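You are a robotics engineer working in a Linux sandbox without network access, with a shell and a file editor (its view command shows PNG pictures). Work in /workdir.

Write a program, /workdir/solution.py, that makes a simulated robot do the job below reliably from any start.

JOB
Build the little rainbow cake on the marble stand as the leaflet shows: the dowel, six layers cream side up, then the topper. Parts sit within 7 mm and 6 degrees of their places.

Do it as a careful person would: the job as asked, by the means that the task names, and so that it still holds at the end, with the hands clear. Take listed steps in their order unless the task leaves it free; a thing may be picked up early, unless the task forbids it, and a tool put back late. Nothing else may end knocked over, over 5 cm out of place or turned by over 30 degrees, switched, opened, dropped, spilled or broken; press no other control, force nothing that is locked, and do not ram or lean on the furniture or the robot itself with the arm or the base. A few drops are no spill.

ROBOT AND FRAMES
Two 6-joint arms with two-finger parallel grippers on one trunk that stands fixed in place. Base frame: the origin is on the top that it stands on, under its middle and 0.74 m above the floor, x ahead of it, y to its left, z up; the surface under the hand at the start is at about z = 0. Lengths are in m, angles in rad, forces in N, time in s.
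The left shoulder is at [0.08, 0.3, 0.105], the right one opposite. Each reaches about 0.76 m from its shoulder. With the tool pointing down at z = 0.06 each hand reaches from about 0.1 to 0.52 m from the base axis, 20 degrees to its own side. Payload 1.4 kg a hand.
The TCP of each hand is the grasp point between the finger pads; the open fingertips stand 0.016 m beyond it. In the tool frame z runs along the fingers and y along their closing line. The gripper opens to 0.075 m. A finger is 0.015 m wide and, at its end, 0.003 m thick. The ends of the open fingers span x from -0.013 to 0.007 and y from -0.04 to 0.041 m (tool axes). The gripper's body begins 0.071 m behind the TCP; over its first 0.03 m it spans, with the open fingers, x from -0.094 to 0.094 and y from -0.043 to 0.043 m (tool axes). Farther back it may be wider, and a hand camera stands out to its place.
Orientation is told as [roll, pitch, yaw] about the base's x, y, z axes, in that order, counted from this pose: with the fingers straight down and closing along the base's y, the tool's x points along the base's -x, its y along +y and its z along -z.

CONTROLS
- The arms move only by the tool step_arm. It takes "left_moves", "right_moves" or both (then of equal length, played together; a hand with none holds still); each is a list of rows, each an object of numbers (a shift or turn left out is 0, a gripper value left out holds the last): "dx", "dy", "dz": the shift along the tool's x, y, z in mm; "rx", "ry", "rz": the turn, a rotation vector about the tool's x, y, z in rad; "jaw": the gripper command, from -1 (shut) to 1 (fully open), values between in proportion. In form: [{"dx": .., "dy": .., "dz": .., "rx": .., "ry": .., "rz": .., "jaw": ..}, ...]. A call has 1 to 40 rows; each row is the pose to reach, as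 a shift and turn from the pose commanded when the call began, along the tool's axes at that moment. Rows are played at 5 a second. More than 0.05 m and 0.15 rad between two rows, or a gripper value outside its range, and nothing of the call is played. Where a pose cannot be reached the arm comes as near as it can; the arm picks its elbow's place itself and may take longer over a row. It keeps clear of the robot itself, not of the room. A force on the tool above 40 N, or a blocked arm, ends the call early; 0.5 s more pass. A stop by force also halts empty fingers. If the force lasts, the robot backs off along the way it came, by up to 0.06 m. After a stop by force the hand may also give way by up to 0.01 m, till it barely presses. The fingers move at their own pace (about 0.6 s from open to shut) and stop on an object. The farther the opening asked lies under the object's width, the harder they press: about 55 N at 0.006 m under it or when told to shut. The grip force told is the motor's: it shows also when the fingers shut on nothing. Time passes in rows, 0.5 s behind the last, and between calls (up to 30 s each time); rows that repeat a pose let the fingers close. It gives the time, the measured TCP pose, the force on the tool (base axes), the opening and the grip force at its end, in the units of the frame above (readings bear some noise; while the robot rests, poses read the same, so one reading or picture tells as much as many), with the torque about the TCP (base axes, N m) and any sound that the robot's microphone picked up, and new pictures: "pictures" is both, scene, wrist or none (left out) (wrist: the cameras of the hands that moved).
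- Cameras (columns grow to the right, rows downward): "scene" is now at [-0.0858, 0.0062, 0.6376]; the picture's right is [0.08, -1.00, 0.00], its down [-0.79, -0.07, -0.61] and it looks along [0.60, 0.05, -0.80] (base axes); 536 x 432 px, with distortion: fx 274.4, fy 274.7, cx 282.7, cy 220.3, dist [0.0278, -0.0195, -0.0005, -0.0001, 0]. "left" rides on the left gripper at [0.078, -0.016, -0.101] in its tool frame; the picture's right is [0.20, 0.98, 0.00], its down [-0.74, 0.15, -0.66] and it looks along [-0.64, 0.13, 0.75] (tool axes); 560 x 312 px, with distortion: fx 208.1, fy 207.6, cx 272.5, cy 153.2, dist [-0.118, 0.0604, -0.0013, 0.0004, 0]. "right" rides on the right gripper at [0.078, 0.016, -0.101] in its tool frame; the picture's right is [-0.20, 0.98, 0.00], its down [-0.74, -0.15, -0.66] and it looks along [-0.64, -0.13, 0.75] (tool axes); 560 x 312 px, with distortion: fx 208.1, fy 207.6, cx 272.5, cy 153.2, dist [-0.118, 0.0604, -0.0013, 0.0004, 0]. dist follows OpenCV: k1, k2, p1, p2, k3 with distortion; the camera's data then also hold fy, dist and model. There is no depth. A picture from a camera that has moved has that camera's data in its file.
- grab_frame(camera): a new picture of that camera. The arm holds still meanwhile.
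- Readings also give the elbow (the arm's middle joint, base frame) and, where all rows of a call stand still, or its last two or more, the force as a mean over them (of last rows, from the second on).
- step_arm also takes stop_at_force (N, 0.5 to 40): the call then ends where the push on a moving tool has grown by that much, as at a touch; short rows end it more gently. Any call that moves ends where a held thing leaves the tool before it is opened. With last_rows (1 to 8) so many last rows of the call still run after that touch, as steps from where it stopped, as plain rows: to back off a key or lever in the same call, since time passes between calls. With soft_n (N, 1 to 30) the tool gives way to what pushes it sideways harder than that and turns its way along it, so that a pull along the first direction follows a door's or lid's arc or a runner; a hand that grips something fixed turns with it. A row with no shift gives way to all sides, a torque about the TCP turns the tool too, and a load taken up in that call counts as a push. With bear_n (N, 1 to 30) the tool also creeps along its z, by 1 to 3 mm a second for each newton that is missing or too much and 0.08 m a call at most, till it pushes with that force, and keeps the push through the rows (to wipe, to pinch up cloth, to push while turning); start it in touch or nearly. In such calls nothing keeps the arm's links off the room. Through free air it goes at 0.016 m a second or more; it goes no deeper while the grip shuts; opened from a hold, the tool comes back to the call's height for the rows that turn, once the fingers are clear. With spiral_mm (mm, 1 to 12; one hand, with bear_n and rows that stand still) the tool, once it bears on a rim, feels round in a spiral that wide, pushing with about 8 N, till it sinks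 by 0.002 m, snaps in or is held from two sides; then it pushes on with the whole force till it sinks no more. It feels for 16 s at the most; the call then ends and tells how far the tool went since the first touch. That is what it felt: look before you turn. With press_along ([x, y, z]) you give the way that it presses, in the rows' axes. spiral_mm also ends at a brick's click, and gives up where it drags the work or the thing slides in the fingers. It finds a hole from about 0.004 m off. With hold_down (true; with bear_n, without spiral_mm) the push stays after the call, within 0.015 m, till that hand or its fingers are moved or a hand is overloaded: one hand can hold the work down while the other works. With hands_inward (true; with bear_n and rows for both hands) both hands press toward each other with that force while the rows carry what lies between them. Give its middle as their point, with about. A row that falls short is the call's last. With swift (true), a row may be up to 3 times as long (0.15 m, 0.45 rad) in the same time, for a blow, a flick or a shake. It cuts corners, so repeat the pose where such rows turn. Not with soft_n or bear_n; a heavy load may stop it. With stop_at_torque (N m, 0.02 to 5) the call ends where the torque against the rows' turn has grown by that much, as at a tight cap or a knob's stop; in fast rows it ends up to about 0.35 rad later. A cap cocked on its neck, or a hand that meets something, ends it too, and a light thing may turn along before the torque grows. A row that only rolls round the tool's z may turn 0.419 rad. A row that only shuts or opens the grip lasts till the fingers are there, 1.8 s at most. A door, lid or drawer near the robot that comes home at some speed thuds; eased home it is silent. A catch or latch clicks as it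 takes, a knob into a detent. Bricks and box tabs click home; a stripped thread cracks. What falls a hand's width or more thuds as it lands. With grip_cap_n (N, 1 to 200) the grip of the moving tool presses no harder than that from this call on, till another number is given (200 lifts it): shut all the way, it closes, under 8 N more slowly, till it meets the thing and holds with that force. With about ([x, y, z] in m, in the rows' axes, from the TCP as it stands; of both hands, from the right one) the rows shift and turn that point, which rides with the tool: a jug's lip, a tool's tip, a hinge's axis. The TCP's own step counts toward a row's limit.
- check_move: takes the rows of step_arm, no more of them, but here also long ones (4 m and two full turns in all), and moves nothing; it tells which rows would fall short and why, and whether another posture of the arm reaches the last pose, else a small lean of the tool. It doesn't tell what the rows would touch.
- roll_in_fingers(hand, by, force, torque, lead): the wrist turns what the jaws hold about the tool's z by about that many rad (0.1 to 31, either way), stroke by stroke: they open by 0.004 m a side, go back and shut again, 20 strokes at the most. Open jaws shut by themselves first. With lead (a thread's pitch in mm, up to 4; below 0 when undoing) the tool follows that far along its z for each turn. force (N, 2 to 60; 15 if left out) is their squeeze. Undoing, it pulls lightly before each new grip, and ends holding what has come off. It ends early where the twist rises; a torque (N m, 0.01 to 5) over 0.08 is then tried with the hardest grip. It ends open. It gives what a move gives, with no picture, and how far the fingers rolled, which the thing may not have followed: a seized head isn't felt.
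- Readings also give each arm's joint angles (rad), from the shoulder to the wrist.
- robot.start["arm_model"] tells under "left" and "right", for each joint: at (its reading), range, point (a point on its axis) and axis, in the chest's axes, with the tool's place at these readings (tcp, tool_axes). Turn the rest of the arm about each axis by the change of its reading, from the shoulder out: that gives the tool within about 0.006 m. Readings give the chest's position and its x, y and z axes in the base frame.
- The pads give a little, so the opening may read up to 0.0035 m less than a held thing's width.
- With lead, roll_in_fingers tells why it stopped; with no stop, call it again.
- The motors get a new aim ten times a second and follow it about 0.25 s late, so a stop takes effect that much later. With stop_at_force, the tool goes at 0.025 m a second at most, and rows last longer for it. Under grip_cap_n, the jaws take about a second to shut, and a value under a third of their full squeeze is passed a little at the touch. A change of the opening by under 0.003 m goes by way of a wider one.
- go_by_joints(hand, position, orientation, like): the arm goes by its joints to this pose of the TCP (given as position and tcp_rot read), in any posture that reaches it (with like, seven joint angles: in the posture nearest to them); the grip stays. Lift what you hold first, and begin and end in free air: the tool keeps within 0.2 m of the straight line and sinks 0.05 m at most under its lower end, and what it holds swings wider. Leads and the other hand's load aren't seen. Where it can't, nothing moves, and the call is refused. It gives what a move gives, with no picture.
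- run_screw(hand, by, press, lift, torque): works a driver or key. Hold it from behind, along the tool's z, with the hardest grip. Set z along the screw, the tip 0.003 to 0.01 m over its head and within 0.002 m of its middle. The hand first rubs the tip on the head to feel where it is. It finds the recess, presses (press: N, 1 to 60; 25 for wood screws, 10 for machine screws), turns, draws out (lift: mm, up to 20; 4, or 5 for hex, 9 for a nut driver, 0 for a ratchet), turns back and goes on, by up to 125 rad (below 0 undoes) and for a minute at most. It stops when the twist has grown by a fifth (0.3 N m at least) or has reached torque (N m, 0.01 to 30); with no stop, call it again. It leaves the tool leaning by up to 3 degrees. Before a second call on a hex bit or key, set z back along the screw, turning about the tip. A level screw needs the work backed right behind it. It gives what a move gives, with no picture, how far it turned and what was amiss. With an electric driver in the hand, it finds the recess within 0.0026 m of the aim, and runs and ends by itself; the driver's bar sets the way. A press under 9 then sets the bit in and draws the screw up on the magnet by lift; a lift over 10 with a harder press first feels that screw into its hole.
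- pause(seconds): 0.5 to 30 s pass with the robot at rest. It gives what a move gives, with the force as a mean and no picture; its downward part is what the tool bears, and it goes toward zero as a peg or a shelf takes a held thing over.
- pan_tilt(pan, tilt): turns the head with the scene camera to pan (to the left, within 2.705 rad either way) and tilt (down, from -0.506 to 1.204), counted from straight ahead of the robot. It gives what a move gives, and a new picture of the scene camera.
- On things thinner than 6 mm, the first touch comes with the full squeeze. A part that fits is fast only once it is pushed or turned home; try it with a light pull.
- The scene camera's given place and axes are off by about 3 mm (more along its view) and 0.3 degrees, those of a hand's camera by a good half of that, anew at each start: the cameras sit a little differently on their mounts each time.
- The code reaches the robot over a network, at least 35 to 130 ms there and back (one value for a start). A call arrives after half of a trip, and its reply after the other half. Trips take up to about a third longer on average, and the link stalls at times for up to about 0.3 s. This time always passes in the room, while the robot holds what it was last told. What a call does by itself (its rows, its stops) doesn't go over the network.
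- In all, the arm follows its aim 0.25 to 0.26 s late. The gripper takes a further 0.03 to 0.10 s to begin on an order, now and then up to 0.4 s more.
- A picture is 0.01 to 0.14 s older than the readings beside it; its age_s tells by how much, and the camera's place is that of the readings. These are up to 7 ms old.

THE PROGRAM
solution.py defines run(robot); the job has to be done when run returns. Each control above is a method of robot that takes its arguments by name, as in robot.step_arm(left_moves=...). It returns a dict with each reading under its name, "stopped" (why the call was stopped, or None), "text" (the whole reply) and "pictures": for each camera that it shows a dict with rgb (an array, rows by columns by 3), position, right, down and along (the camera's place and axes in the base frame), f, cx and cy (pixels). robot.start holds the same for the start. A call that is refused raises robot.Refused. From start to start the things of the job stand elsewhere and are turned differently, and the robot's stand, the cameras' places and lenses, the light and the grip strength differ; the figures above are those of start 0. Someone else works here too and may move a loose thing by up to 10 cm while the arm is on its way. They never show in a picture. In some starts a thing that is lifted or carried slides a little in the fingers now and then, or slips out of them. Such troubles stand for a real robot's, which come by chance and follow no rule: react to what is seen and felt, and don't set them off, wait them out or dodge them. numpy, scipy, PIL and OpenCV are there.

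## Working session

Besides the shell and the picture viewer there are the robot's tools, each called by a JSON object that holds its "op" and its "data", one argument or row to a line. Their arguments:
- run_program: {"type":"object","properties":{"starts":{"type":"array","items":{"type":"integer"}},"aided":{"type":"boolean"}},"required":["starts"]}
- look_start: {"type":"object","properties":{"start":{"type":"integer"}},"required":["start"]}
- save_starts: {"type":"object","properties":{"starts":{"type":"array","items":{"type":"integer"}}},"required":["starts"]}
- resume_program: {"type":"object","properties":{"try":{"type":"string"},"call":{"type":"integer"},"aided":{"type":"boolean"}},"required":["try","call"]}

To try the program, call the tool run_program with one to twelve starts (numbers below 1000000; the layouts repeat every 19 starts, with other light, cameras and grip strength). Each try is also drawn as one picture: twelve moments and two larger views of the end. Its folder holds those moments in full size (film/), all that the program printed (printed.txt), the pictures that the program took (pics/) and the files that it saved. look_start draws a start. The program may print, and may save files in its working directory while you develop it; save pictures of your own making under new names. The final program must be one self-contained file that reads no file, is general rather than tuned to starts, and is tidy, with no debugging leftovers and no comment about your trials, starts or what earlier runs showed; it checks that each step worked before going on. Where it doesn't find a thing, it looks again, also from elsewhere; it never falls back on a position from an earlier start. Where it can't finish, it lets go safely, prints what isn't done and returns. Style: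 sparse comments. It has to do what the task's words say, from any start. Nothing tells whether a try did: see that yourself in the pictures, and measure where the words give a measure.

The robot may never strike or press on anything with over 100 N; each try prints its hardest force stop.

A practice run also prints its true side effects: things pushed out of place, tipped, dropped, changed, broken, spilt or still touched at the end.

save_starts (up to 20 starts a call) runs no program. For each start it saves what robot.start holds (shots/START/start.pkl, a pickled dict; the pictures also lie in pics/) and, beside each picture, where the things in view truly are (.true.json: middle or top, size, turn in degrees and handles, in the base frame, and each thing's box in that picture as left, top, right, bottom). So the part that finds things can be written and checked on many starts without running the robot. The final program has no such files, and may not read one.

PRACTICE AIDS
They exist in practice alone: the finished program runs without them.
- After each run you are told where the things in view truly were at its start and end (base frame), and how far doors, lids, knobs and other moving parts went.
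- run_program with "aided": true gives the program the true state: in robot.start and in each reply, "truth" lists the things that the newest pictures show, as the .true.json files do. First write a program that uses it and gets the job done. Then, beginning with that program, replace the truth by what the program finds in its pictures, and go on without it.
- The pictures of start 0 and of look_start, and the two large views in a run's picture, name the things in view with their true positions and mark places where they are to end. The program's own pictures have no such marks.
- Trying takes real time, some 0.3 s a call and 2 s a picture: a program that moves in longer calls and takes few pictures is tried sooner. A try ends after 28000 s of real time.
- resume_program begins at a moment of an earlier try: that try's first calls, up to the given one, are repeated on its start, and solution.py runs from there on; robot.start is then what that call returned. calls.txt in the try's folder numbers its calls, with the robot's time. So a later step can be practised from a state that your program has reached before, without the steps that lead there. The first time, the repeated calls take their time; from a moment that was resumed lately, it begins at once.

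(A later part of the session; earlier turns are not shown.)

View /workdir/v/a.png

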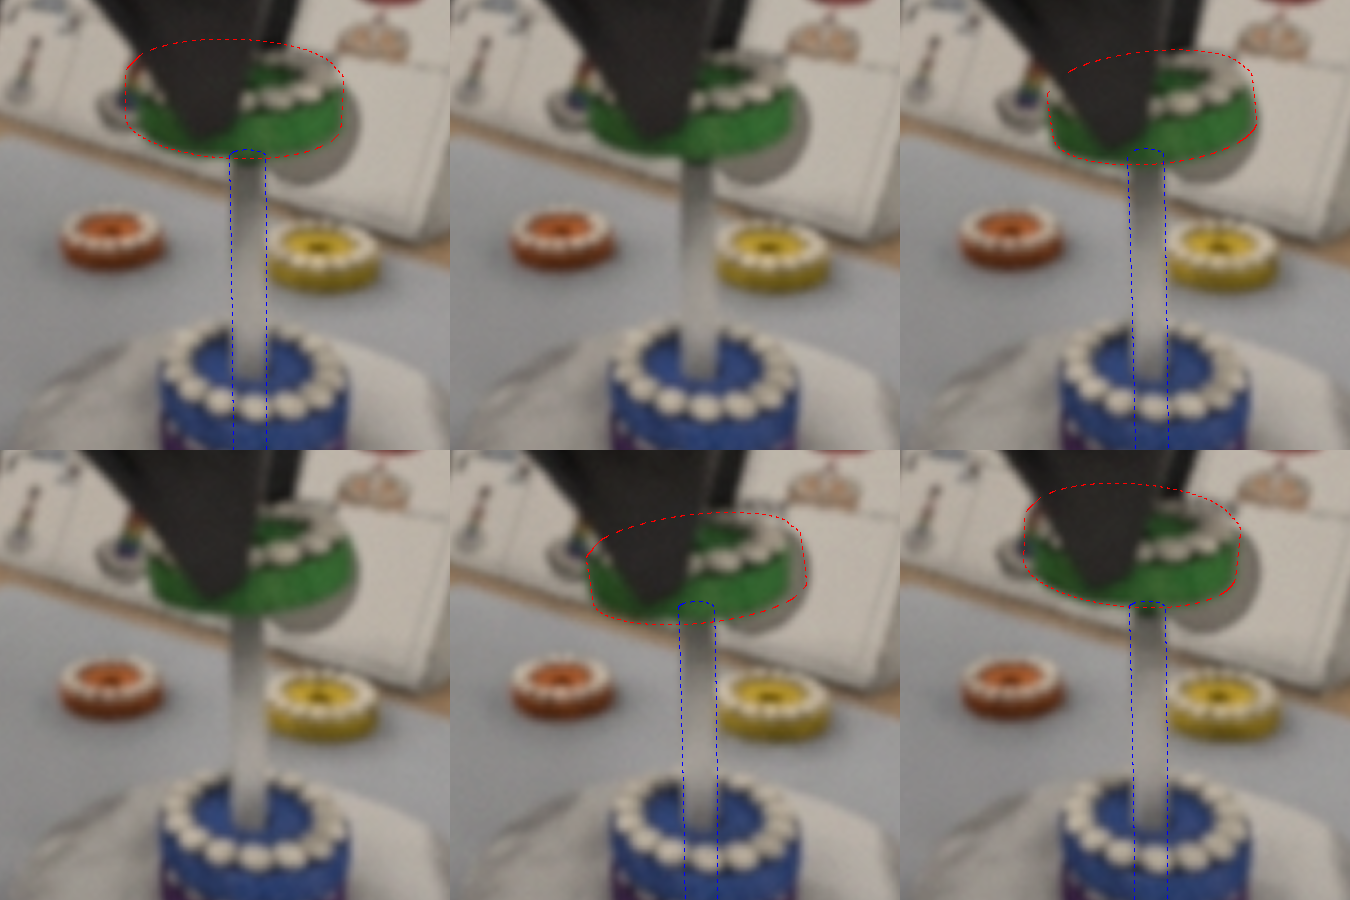

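```bash
cd /workdir && wc -l src/*.py && cat src/parts.py
```

```text
   303 src/arm.py
    80 src/cam.py
    31 src/exp_base.py
    30 src/exp_drop.py
    26 src/exp_meet.py
     5 src/exp_one.py
    21 src/exp_self.py
    13 src/exp_top.py
   333 src/find.py
   495 src/job.py
   156 src/kin.py
   161 src/parts.py
   146 src/plan.py
    62 src/rec.py
   253 src/render.py
    91 src/room.py
    29 src/solid.py
    87 src/topper.py
  2322 total


HEADINGS, LEANS = circle(24), np.radians(np.arange(-177, 180, 6))
FALLEN = np.vstack([tipped(0, [0, np.pi], 0), tipped(*grid(circle(12), np.radians([35, 90, 145]), [0]))])


def grasp_poses(heading, lean, level, pad):
    R = tool_axes(heading, lean)
    return pose(R, along(UP, level) - times(R, along(UP, pad)))


class Part:
    """A part of the cake. Its origin is the end that goes first onto or into its place, and its z points up there.

    depth is how far it slides from the mouth of its place to its seat. grasps are tool poses in its own frame,
    each with the width that the fingers have to clear and the grip that they then shut on.
    """
    lift, back_off, plumb, slope, facing, rolling = 0.03, 0.055, 0.08, 0.36, 0.0, 0.0

    def __init__(self, name, number):
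        self.name, self.number, self.T = name, number, None
        self.missed, self.empty, self.lifted = [], [], False

    def lies(self):
        return abs(self.T[2, 2]) < 0.5

    def solid(self):
        return Cylinder(self.T, self.radius, self.height)

    def backed(self, tools, share=1.0):
        return tools @ pose(p=-share * self.back_off * UP)

    def reach_down(self, grasps):
        """How much of the depth the hand can follow."""
        return np.full(grasps.shape[:-2], self.depth)

    def squared(self, hold):
        """The pose in the tool's frame once the pads have had their say."""
        return hold

    def check(self, view, T):
        """Track the part in a picture of the hand that holds it."""
        return self.track(view, T, 0.014)

    def seat_miss(self, view, mouth):
        """How far from its seat the picture shows the part; None if it isn't there."""
        top = mouth + (self.number == 0) * POLE * UP
        found = find_mouth(view, self.number + 1, top, 0.012)
        return found and found.p - top


class Layer(Part):
    shape, radius, height, middle = LAYER, LAYER_R, LAYER_H, LAYER_H / 2 * UP
    resting, rolling = np.vstack([tipped(0, np.pi / 2, circle(12)), FALLEN[:2]]), 4.0
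    heading, lean = grid(HEADINGS, LEANS)
    level = 0.0075 + 0.0035 * np.sign(np.cos(lean))
    grasps = grasp_poses(heading, lean, level, 0.0097)
    widths = grips = np.full(len(lean), 2 * LAYER_R)
    costs = 3 * np.minimum((lean - 0.66) ** 2, 1)

    def __init__(self, name, number):
        super().__init__(name, number)
        self.depth = POLE - (number - 1) * LAYER_H
        self.watched = np.vstack([ring(LAYER_R, 0.045, 6), ring(LAYER_R, -self.depth - 0.005, 6)])

    def reach_down(self, grasps):
        rise = np.maximum(-grasps[..., 2, 2], 0.1)
        return np.minimum(self.depth, (inv(grasps)[..., 2, 3] - PALM - 0.006) / rise)

    def search(self, view, room, hidden):
        plan = Plan(view, BOARD + LAYER_H, hidden)
        spots = plan.peaks(blur(sponge_hues(self.name)(plan.rgb)[1] * plan.seen, 6), 0.08)
        found = find_layers(view, room).get(self.name) or best_of(self.spot(view, pose(p=p - self.middle)) for p, _ in spots[:3])
        return found and room.rested(view, LAYER, found)

    def spot(self, view, T):
        turns = np.vstack([FALLEN, [T[:3, :3]]])
        guesses = guess_poses(view, LAYER, sponge_hues(self.name), apply(T, self.middle), turns, 0.03, False)
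        log('   guesses', [(round(g.match), mm(g.axis)) for g in guesses[:3]])
        least = max(0.8 * guesses[0].match, 90)
        return best_of([fit_layer(view, guess.T, (0.01, 0.1)) for guess in guesses[:3] if guess.match > least], 0.52)

    def track(self, view, T, reach):
        return track_layer(view, self.name, T, reach, (0.004, 0.1), 0.45)


class Dowel(Part):
    shape, radius, height, middle = DOWEL, 0.009, DOWEL_L, DOWEL_L / 2 * UP
    resting = tipped(0, np.pi / 2, circle(12))
    lift, back_off, depth = 0.045, 0.065, SOCKET
    watched = np.vstack([ring(0.025, 0, 6), 0.075 * UP])
    # The fingertips reach past its axis by bite; only the lesser one is to be had while it lies.
    heading, lean, level, bite = grid(HEADINGS, LEANS[np.abs(np.sin(LEANS)) > 0.3], (0.045, 0.055, 0.07, 0.095), (0.004, 0.01))
    grasps = grasp_poses(heading, lean, level, TIP_PAD[2] - (bite - TIP_PAD[0] * np.abs(np.cos(lean))) / np.abs(np.sin(lean)))
    grips = np.full(len(lean), 2 * DOWEL_R)
    widths = grips * (bite > DOWEL_R)
    shows_foot = (lean > 0) & ((level + 0.02) * np.sin(lean) < 0.066)
    costs = np.where(shows_foot, 2 * (lean - 0.62) ** 2 + 30 * np.abs(level - 0.07) + (bite < DOWEL_R), np.inf)

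    def search(self, view, room, hidden):
        found = find_standing_dowel(view, hidden)
        if found and (not self.lifted or room.things["rest"].distance(found.p) < 0.01):
            room.things["rest"] = Box(find_rest(view, np.r_[found.p[:2], REST_TOP]), REST_HALF)
            return found
        found = self.T is not None and find_lying_dowel(view, hidden)
        return found and room.rested(view, DOWEL, found)

    def spot(self, view, T):
        if self.lies():
            found = trace_dowel(view, T, 0, 0.025, 0.25)
            return Fit(laid_level(view, found.T, T[2, 3]), found.match) if found.match > 0.3 else None
        found = trace_dowel(view, T, REST_TOP - T[2, 3], 0.025, 0.06)
        return Fit(slide_to_foot(view, found.T, REST_TOP), found.match) if found.match > 0.4 else None

    def track(self, view, T, reach):
        return trace_dowel(view, T, 0, reach, 0.15)

    def squared(self, hold):
        axis, (x, y, z) = hold[:3, 2], hold[:3, 3]
        return pose(swing(axis, axis * [1, 0, 1]) @ hold[:3, :3], (x, np.clip(y, -0.001, 0.001), z))

    def check(self, view, T):
        return trace_dowel(view, T, 0, 0.004, 0.01)


class Topper(Part):
    shape, radius, height, middle = TOPPER, CLOUD_R, TOPPER_H, 0.03 * UP
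    resting = np.vstack([tipped(0, *grid([ON_PIN, ON_PIN + 0.28], circle(12))), tipped(0, ON_ARCH, [np.pi / 2, -np.pi / 2])])
    back_off, depth, plumb, slope, facing = 0.072, PIN_L, 0.2, 0.3, 0.6
    watched = np.vstack([ring(LAYER_R, -LAYER_H, 6), ring(CLOUD_R, 0.075, 6)])
    by_arch = grid([0, np.pi], LEANS[(LEANS > -0.8) & (LEANS < 1.6)], [0.055], [ARCH_T], [2 * CLOUD_R, ARCH_T])
    by_cloud = grid(HEADINGS, LEANS, [0.0275], [2 * CLOUD_R], [2 * CLOUD_R])
    heading, lean, level, grips, widths = np.hstack([by_arch, by_cloud])
    grasps = grasp_poses(heading, lean, level, 0.008)
    # With too little lean the cloud hides the pin from the hand's camera.
    spare = lean - np.where(grips > ARCH_T, 0.75, 0.87)
    costs = np.minimum(np.where(spare < 0, 10, 1) * spare ** 2, 3) + 0.3 * (grips > ARCH_T) + 0.5 * (widths == ARCH_T)

    def reach_down(self, grasps):
        tips = apply(grasps, np.array([TIP_BACK, TIP_PAD, (-0.015, 0, 0.004)]))
        return np.minimum(self.depth, tips[..., 2].min(-1))

    def search(self, view, room, hidden):
        return find_topper(view, room, hidden)

    def spot(self, view, T):
        guesses = guess_topper(view, apply(T, TOPPER.middle), 0.03, False, np.vstack([RESTING, [T[:3, :3]]]))
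        log('   guesses', [(round(g.match), mm(g.axis)) for g in guesses[:3]])
        tilt = 0.1 if guesses[0].axis[2] > 0 else 0.005
        return best_of([fit(view, TOPPER, guess.T, (2, 1), (0.01, [tilt, tilt, 0.1])) for guess in guesses[:3] if guess.match > 90], 0.5)

    def track(self, view, T, reach):
        return track_topper(view, T, reach)

    def seat_miss(self, view, mouth):
        seat = mouth - PIN_L * UP
        guess = guess_topper(view, seat + TOPPER.middle, 0.012, False, turn(UP, circle(12, np.pi)))[0]
        found = fit(view, TOPPER, guess.T, (1,), (0.005, 0.05))
        log('   topper', round(guess.match), round(found.match, 2), mm(found.axis))
        if guess.match > 90 and abs(found.axis @ across(seat - view.T[:3, 3])) < 0.12:
            return apply(found.T, self.middle) - seat - self.middle
```

```bash
cd /workdir && cat src/job.py | head -420
```

```text
PARKED = (-0.45, 0.25, 0.19, 0.5, 0.0)
LOOKOUTS = [(0.1, 0.2, 0.16, 0.3, 0.9), (0.6, 0.2, 0.15, 0.22, -0.6), (0.75, 0.24, 0.17, 0.55, 0.1)]


def posture(arm, inward, reach, z, lean, twist):
    """Joint angles for a pose told from the arm's foot, the same for both arms but mirrored."""
    sense = -np.sign(arm.chain.foot[1])
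    p = np.r_[arm.chain.foot[:2], z] + turn(UP, sense * inward)[:, 0] * reach
    return arm.solve(pose(tool_axes(sense * (inward + twist), lean), p), 0.01)


class Baker:
    def __init__(self, robot):
        self.rig = Rig(robot)
        self.arms, self.room = self.rig.arms, Room(self.rig)
        self.calibration = Calibration(self.arms)
        self.parts = [Dowel("dowel", 0), *(Layer(name, k) for k, name in enumerate(ORDER, 1)), Topper("topper", len(ORDER) + 1)]
        self.placed = 0
        self.marks, self.mouths, self.practised = {}, {}, set()
        self.busy = self.hold = self.width = self.grasp_cost = None

    def hindered(self, arm, goal, opening):
        other = self.rig.other(arm)
        return apart(arm.body(goal, opening), other.body(other.q)) < 0.025 or self.room.route(arm, goal, opening)[1] > 0.006

    def go(self, arm, goal, opening=None, insist=True):
        """Travel through free air; with insist, the other arm makes way if it has to."""
        if not reached(goal):
            raise Trouble("a pose is out of reach")
        if np.abs(goal - arm.aim).max() < 0.02 and abs((opening or arm.opening) - arm.opening) < 0.003:
            return
        other, widest = self.rig.other(arm), max(opening or 0, arm.opening)
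        if insist and self.hindered(arm, goal, widest):
            self.go(other, posture(other, *PARKED), insist=False)
        rows, lack = self.room.route(arm, goal, widest)
        log('way', arm.side, len(rows), 'lack', mm(lack)) if lack > 0 else 0
        if lack > 0.02:
            raise Trouble("there is no clear way")
        self.rig.move(arm, rows, goal, opening=opening)

    def stow(self, arm):
        if arm.aim is not None and self.room.board:
            self.go(arm, posture(arm, *PARKED), insist=False)
        self.rig.anchor(arm, posture(arm, *PARKED))

    def park(self):
        idle, busy = sorted(self.arms, key=lambda arm: arm is self.busy)
        try:
            self.stow(idle)
        except Trouble:
            idle, busy = busy, idle
            self.stow(idle)
        self.stow(busy)

    def mouth(self):
        return self.calibration.x[self.marks["mouth"]].copy()

    def note_cake(self, stand):
        things, self.room.stand = self.room.things, stand
        things["stand"] = Cylinder(pose(p=stand * [1, 1, 0]), STAND_R, STAND_TOP)
        if self.placed:
            things["dowel"] = Cylinder(pose(p=stand), 0.009, POLE)
            crown = (self.placed == len(self.parts)) * (TOPPER_H - PIN_L - LAYER_H)
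            things["cake"] = Cylinder(pose(p=stand), LAYER_R, (self.placed - 1) * LAYER_H + crown)

    def note_part(self, part, T):
        middle = apply(T, part.middle)
        R = swing(T[:3, 2], UP) @ T[:3, :3] if T[2, 2] > np.cos(part.plumb) else T[:3, :3]
        part.T = pose(R, middle - R @ part.middle)
        self.room.things[part.name] = part.solid()

    def note_layers(self, view, layers, gate):
        """Keep the loose layers as solids and as landmarks; one that lies farther off than gate has been moved."""
        sighted = []
        for name, found in layers.items():
            top, mark = apply(found.T, SPONGE_H * UP), self.marks.get(name)
            if name in ORDER[:max(self.placed - (self.hold is None), 0)] or found.match < 0.85 and mark:
                continue
            if mark is None or norm(top - self.calibration.x[mark]) > gate + 0.15 * norm(top - view.T[:3, 3]) ** 2:
                log('new place of', name, mm(found.p))
                level = 0.003 if -0.008 < self.room.off_board(top) < 0.04 or view.arm else 0.0007
                self.marks[name] = self.calibration.landmark(top, [0.006, 0.006, level])
                self.room.things[name] = Cylinder(found.T, LAYER_R, LAYER_H)
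                if name in ORDER:
                    self.note_part(self.parts[1 + ORDER.index(name)], found.T)
            sighted.append((self.marks[name], top, True))
        if view.arm:
            self.calibration.add(view, sighted)

    def covered(self, view, skip, more=()):
        """Mask of the things that are known."""
        hulls = [*more, *(solid.hull for name, solid in self.room.things.items() if name not in (*skip, "trunk", "leaflet"))]
        mask = np.any([masked(view, hull) for hull in hulls if apply(inv(view.T), hull)[:, 2].min() > 0.02], 0)
        return ndimage.binary_dilation(mask | view.robot, iterations=2)

    def take_stock(self, view):
        """Enter the furniture, the stand and the layers that a picture of the scene camera shows."""
        room, board, leaflet = self.room, find_board(view), find_leaflet(view)
        if board:
            room.board = Box(shifted(board.T, -0.05 * UP), BOARD_HALF + 0.05 * UP)
        if leaflet:
            room.things["leaflet"] = leaflet
        view.screen = self.rig.screen = room.things.get("leaflet")
        stand = room.board and find_stand(view, room)
        log('stock', board and (mm(board.p), round(board.match, 2)), leaflet and mm(leaflet.hull.mean(0)), stand and (mm(stand.p), round(stand.match, 2)))
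        if stand and (room.stand is None or norm(stand.p - room.stand) > 0.015):
            self.note_cake(stand.p)
            self.marks["mouth"] = self.calibration.landmark(stand.p + (self.placed > 0) * POLE * UP, [0.007, 0.007, 0.0007])
            self.practised.clear()
        if room.board and room.stand is not None:
            self.note_layers(view, find_layers(view, room, ([0.01, 0.01, 0.0005], 0.2)), -0.06)
            cloth = find_cloth(view, self.covered(view, ["cloth"]))
            if cloth:
                room.things["cloth"] = cloth
            return True

    def search(self, part, view):
        """Of the places that have proved empty, only the last one gets a second look."""
        found = part.search(view, self.room, self.covered(view, [part.name, "stand", "rest"], part.empty[:-1]))
        log('search', part.name, found and (mm(found.p), mm(found.axis)), truth(part))
        if found:
            self.note_part(part, found.T)
        return found

    def lookouts(self):
        """Pictures of the table from the head and then, once the arms are calibrated, from the hands."""
        self.park()
        for pan in (0.0, -0.5, 0.5):
            view = self.rig.overlook(pan)
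            if self.take_stock(view):
                yield view
        if not self.room.board or self.room.stand is None:
            raise Trouble("the board with the stand is not to be seen")
        for arm, spec in itertools.product(self.arms, LOOKOUTS * bool(self.calibration.sightings)):
            self.go(arm, posture(arm, *spec), NARROW)
            yield self.rig.look(arm)

    def survey(self, *wanted):
        """Look from one place after another till the wanted parts are found."""
        for view in self.lookouts():
            wanted = [part for part in wanted if not self.search(part, view)]
            if not wanted:
                return True

    def calibrate(self):
        views = {arm: [] for arm in self.arms}
        for spec in LOOKOUTS:
            paths = {arm: spaced(arm, [arm.aim, posture(arm, *spec)]) for arm in views}
            self.rig.play({arm: np.vstack([path, path[-1]]) for arm, path in paths.items()})
            for arm in views:
                views[arm].append(self.rig.look(arm))
        for arm in views:
            arm.find_mount(views[arm])
            for view in views[arm]:
                layers = find_layers(view, self.room)
                self.note_layers(view, {name: layers[name] for name in layers if name in self.marks}, 0.07)
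        self.calibration.solve((200, 50, 20, 10, 5, 5))

    def inspect(self, arm, part):
        """Measure the part from close by."""
        view = self.rig.look(arm)
        layers = find_layers(view, self.room)
        self.note_layers(view, layers, 0.016)
        self.calibration.solve()
        before, view.T = view.T, arm.tool() @ arm.mount
        found = Fit(view.T @ inv(before) @ layers[part.name].T) if part.name in layers else part.spot(view, part.T)
        log('spot', mm(view.T[:3, 3] - before[:3, 3]), found and (mm(found.p), mm(found.axis), round(found.match, 2)), 'was', mm(part.T[:3, 3]), truth(part))
        part.empty = [] if found else [*part.empty, part.solid().hull]
        if not found:
            raise Trouble("it is not where it was")
        self.note_part(part, found.T)

    def tell_ends(self, dowel):
        """Look along a fallen dowel to learn which end has the bore."""
        middle, axis = apply(dowel.T, dowel.middle), dowel.T[:3, 2]
        for arm in sorted(self.arms, key=lambda arm: -abs(unit(middle - arm.chain.foot) @ axis)):
            other = self.rig.other(arm)
            q = self.room.viewpoint(arm, middle, along(axis, [-0.07, 0.07]), other.body(other.q), across(axis), 0.6)
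            if q is None:
                continue
            self.go(arm, q, NARROW)
            view = self.rig.look(arm)
            found = dowel.spot(view, dowel.T)
            facing = found and unit(view.T[:3, 3] - middle) @ found.axis
            if found and abs(facing) > 0.3:
                flip = pose(turn(AHEAD, np.pi), DOWEL_L * UP)
                T = found.T if facing > 0 else found.T @ flip
                log('ends', arm.side, round(facing, 2), round(found.match, 2), round(bore_darkness(view, T), 2))
                return self.note_part(dowel, T if bore_darkness(view, T) > 0.22 else T @ flip)
        raise Trouble("its ends are not to be seen")

    def approach(self, part, planner):
        """Hover where the best grasp begins and measure the part from there; returns that grasp's index."""
        arm = None
        for reluctance in (0, 0.7, 1.5, 3, 6):
            option = planner.choose(arm, reluctance)
            if option.arm is None:
                raise Trouble("there is no way to grasp it")
            tool, opening = part.T @ part.grasps[option.index], gape(part.widths[option.index])
            change = part.backed(tool) - option.arm.tool()
            log('choose', part.name, option.arm.side, round(option.cost, 2), 'lean', round(part.lean[option.index], 2), 'width', mm([opening, part.grips[option.index]]), 'q', option.arm.solve(tool))
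            if option.arm is arm and norm(change[:3, 3]) < 0.03 and np.abs(change).max() < 0.3:
                if abs(arm.opening - opening) > 0.004:
                    self.rig.grip(arm, opening)
                return option.index
            arm = self.busy = option.arm
            other, stations = self.rig.other(arm), planner.stations(arm, tool)
            if not reached(stations).all() or apart(other.body(other.q), arm.body(stations, WIDE)) < 0.05:
                self.go(other, posture(other, *PARKED), insist=False)
            self.go(arm, arm.solve(part.backed(tool), 0.04), opening)
            self.inspect(arm, part)
        raise Trouble("it does not stay in one place")

    def pick(self, part, planner):
        index = self.approach(part, planner)
        rig, arm, grasp, width = self.rig, self.busy, part.grasps[index], part.grips[index]
        part.missed.append(part.T @ grasp)
        far, near = (part.backed(part.T @ grasp, share) for share in (0.7, 0.17))
        rows = np.vstack([line(arm, arm.tool(), far), line(arm, far, near)])
        for tolerance in (0.0033, 0.0037, 0.0045, 0.0055):
            rig.settle(arm, shaken(np.vstack([rows, line(arm, arm.tool(rows[-1]), part.T @ grasp, 0.0025)])))
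            view = rig.look(arm)
            found = part.spot(view, part.T) if part.number == 0 else part.track(view, part.T, 0.008)
            moved = found and apply(found.T, part.middle) - apply(part.T, part.middle)
            if not found or norm(moved) > 0.025 or norm(found.axis - part.T[:3, 2]) > 0.35:
                log('at grasp', found and (mm(moved), mm(found.axis), round(found.match, 2)), truth(part))
                raise Trouble("it is not between the fingers")
            if norm(moved) > 0.01 and self.room.distance(arm, arm.body(arm.q) + moved, [part.name]).min() < 0:
                raise Trouble("it lies too near to something else")
            part.T = shifted(part.T, moved)
            off, rows = (inv(arm.tool()) @ part.T @ grasp)[:3, 3], [arm.q]
            log('at grasp', mm(found.p), mm(found.axis), round(found.match, 2), 'off', mm(off), 'lag', mm(arm.aim - arm.q), truth(part))
            if np.abs(off * [1.1, 0.8, 1]).max() < tolerance:
                break
        else:
            raise Trouble("the fingers do not get round it")
        if part.number == 0 and part.lies():
            self.lower(arm.tool(), 0.008)
        hold = shifted(inv(arm.tool()) @ part.T, -off[1] * LEFT)
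        rig.grip(arm, 0)
        log('opening', mm(arm.opening), truth(part))
        if abs(arm.opening + 0.0013 - width) > 0.002 + 0.07 * width:
            raise Trouble("the fingers missed it")
        self.width, self.grasp_cost, part.missed, part.lifted = arm.opening, part.costs[index], [], True
        self.note_hold(part, hold)
        self.room.things.pop(part.name, None)
        self.marks.pop(part.name, None)
        rig.glide(arm, shifted(arm.tool(), part.lift * UP), 0.006)

    def note_hold(self, part, hold):
        self.hold = None if hold is None else part.squared(hold)
        self.busy.load = np.zeros((0, 3)) if hold is None else apply(hold, part.shape.hull)

    def lower(self, goal, most):
        """Slide down to the goal, and on by at most that much till the part bears; returns how far it stays above."""
        arm = self.busy
        for beyond in np.minimum(np.arange(0.005, most + 0.006, 0.007), most):
            rows = line(arm, arm.tool(), shifted(goal, -beyond * UP), 0.005)
            self.rig.move(arm, shaken(np.vstack([rows, [rows[-1]] * 4])))
            above = (arm.tool() - goal)[2, 3]
            log('lowered', mm((arm.tool() - goal)[:3, 3]), 'beyond', mm(beyond))
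            if above + beyond > 0.0025:
                break
        return above

    def release(self, part):
        arm = self.busy
        T = arm.tool()
        self.rig.grip(arm, gape(self.width))
        self.note_hold(part, None)
        self.rig.glide(arm, part.backed(T), 0.01)

    def lay_down(self, part, T):
        arm = self.busy
        log('lay down at', mm(T[:3, 3]), mm(T[:3, 2]))
        self.go(arm, arm.solve(shifted(T @ inv(self.hold), part.lift * UP), 0.04))
        self.lower(T @ inv(self.hold), 0.012)
        T = arm.tool() @ self.hold
        self.release(part)
        self.note_part(part, T)

    def sight(self, part, reach, first):
        """Where both hands' cameras show the held part and the mouth of its place, in the holding arm's frame.

        At first the mouth may lie outside the holding hand's picture; the third result tells whether both saw it.
        """
        arm, seen, mouths, views, sure = self.busy, [], [], [], True
        T = arm.tool() @ self.hold
        for a in (arm, self.rig.other(arm)):
            view = self.rig.look(a)
            found = part.check(view, T) if a is arm else part.track(view, shifted(T, self.mouths[a] - self.mouths[arm]), reach + 0.004)
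            if not found:
                raise Trouble(f"the {a.side} hand does not see it in the fingers")
            T, hull = found.T, apply(found.T, part.shape.hull)
            mouth = find_mouth(view, part.number, self.mouths[a], reach, ndimage.binary_dilation(masked(view, hull), iterations=3))
            if first and a is arm and not (mouth and view.project(mouth.p)[1] > 8):
                mouth, sure = Fit(pose(p=self.mouths[a])), False
            if not mouth:
                raise Trouble(f"the {a.side} hand does not see its place")
            self.mouths[a] = mouth.p
            log('  ', a.side, 'held', mm(found.p), mm(found.axis), round(found.match, 2), 'mouth', mm(mouth.p), mm(mouth.axis), round(mouth.match, 2))
            seen.append(found), mouths.append(mouth), views.append(view)
        if part.number == 0 and seen[1].p[2] - mouths[1].p[2] > 0.018:
            seen[1] = Fit(slide_to_end(views[1], seen[1].T))
        rays, to = ([found.p - view.T[:3, 3] for found, view in zip(fits, views)] for fits in (mouths, seen))
        sides = np.vstack([across(np.array(rays)), np.cross(across(rays[1]), unit(rays[1]))])
        offset = np.linalg.solve(sides, (sides * [*to, to[1]]).sum(1))
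        axis, before = unit(np.cross(*np.cross([found.axis for found in seen], rays))), (arm.tool() @ self.hold)[:3, 2]
        change = axis * np.sign(axis[2]) - before
        axis = before + change * max(0.5, 1 - 0.02 / norm(change))
        rise = np.cross(sides[0], unit(rays[0]))
        slid = rise @ (to[0] - offset)
        log('   resid', mm(slid))
        if abs(slid) > 0.015:
            raise Trouble("the hands' cameras disagree on where it is")
        self.note_hold(part, inv(arm.tool()) @ pose(swing(seen[0].axis, axis) @ seen[0].T[:3, :3], seen[0].p - slid / rise[2] * UP))
        now = arm.tool() @ self.hold
        self.mouths[arm], self.views = now[:3, 3] - offset, views
        return now, self.mouths[arm], sure

    def in_line(self, part):
        """Whether both hands' cameras show the held part upright and in line with its place."""
        T = self.busy.tool() @ self.hold
        for arm in self.arms:
            view = self.rig.look(arm)
            found = part.track(view, shifted(T, self.mouths[arm] - self.mouths[self.busy]), 0.01)
            side = across(self.mouths[arm] - view.T[:3, 3])
            log('   in line', arm.side, found and (mm((found.p - self.mouths[arm]) @ side), mm(found.axis @ side), mm(found.p - self.mouths[arm])[2], round(found.match, 2)))
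            if not found or abs((found.p - self.mouths[arm]) @ side) > 0.005 or abs(found.axis @ side) > 0.23:
                return False
        return True

    def engage(self, part):
        """Line the part up over the mouth and sink it a little way in, by the shoulder alone so that it keeps its line."""
        rig, arm, sure = self.rig, self.busy, False
        for attempt in range(9):
            now, mouth, sure = self.sight(part, 0.01 if sure else 0.03, attempt == 0)
            offset, upright = now[:3, 3] - mouth, swing(now[:3, 2], UP) @ now[:3, :3]
            _, joints, axes = arm.chain.frames(arm.q)
            sink = np.cross(axes[1], now[:3, 3] - joints[1])
            miss = offset - sink * offset[2] / sink[2]
            log('offset', mm(offset), 'miss', mm(miss[:2]), 'axis', mm(now[:2, 2]), 'mouth', mm(mouth), truth(part), truth(self.parts[0]) if part.number else '')
            level = norm(now[:2, 2]) < 0.05 + 0.005 * attempt
            if sure and level and norm(miss) < 0.0012 + 0.0001 * attempt and offset[2] < NEAR + 0.009:
                before, q = arm.tool(), arm.aim.copy()
                q[1] = arm.q[1] + STICTION[1] + (offset[2] + 0.01) / -sink[2]
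                rig.move(arm, np.linspace(arm.aim, q, 9)[1:], q)
                depth = mouth[2] - (arm.tool() @ self.hold)[2, 3]
                log('sunk to', mm(depth), 'lag', mm(arm.aim - arm.q))
                if depth > 0.0055 and self.in_line(part):
                    return pose(upright, mouth)
                rig.move(arm, np.linspace(arm.aim, arm.solve(shifted(before, 0.008 * UP), 0), 4)[1:])
            goal = pose(upright, mouth + sink * NEAR / sink[2]) @ inv(self.hold)
            rig.settle(arm, shaken(line(arm, arm.tool(), goal)))
        raise Trouble("it will not go in")

    def place(self, part, planner, misses):
        """Put the held part in its place, or else lay it down for a better grasp."""
        rig, arm, watcher = self.rig, self.busy, self.rig.other(self.busy)
        grasps, widths, regrasp = inv(self.hold)[None], np.array([self.width]), misses >= 2
        direct = planner.seat(arm, grasps, widths)
        direct.cost += self.grasp_cost
        layover = planner.layover(arm, grasps, widths, np.zeros(1)) if regrasp or direct.cost > EASY else Option()
        log('seat cost', round(direct.cost, 2), 'layover', round(layover.cost, 2))
        if layover.cost < min(direct.cost + regrasp * HARD, HOPELESS):
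            return self.lay_down(part, layover.T)
        if misses >= 4 or np.isinf(direct.cost):
            self.lay_down(part, planner.set_aside(arm, self.hold))
            raise Trouble("it cannot be put in place with this grasp")
        seat = direct.T
        down, over = part.reach_down(grasps[0]), shifted(seat, HOVER * UP)
        tools = shifted(seat, along(UP, [HOVER, -down / 2, -down]))
        busy = arm.body(arm.solve(np.vstack([tools, part.backed(tools[1:])]), -1), gape(self.width))
        viewpoint = self.room.viewpoint(watcher, planner.mouth, part.watched, busy, planner.mouth - (seat @ arm.mount)[:3, 3], part.slope)
        if viewpoint is None:
            raise Trouble("the other hand has nowhere to watch from")
        parked = np.abs(watcher.aim - posture(watcher, *PARKED)).max() < 0.1
        if not parked and not self.hindered(watcher, viewpoint, watcher.opening):
            self.go(watcher, viewpoint, NARROW, insist=False)
        self.go(arm, arm.solve(over, 0.04))
        self.go(watcher, viewpoint, NARROW, insist=False)
        self.mouths = {a: planner.mouth for a in self.arms}
        if (arm, type(part)) in self.practised:
            rig.settle(arm, shaken(line(arm, arm.tool(), shifted(seat, (NEAR + 0.004) * UP))))
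        T = self.engage(part)
        for view in self.views:
            self.calibration.add(view, [(self.marks["mouth"], self.mouths[view.arm], view.arm is arm)])
        down = part.reach_down(inv(self.hold))
        above = self.lower(shifted(T, -down * UP) @ inv(self.hold), 0.012 * (down >= part.depth))
        if down - above < min(0.014, down - 0.005):
            raise Trouble("it does not slide home")
        self.release(part)
        if not self.confirm(part):
            raise Trouble("it does not sit in its place")
        self.practised.add((arm, type(part)))
        return True

    def confirm(self, part):
        for arm in (self.rig.other(self.busy), self.busy):
            view = self.rig.look(arm)
            miss = part.seat_miss(view, self.mouths[arm])
            log('confirm', arm.side, miss is not None and mm(miss), truth(part))
            if miss is not None and norm(np.cross(miss, unit(self.mouths[arm] - view.T[:3, 3]))) < 0.007:
                return True

    def get_clear(self, part):
        """Draw the busy hand back from whatever it is at."""
        arm = self.busy
        if self.hold is not None and arm.opening < 0.5 * self.width:
            self.note_hold(part, None)
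        if self.hold is not None:
            lack = (self.mouth()[2] if self.mouths else BOARD + 0.03) + part.lift - (arm.tool() @ self.hold)[2, 3]
            if lack > 0.01:
                self.rig.glide(arm, shifted(arm.tool(), lack * UP))
        elif arm and self.room.distance(arm, apply(arm.tool(), 0.01 * UP)) < 0.02:
            self.width = max(arm.opening, 0.01)
            self.release(part)
```

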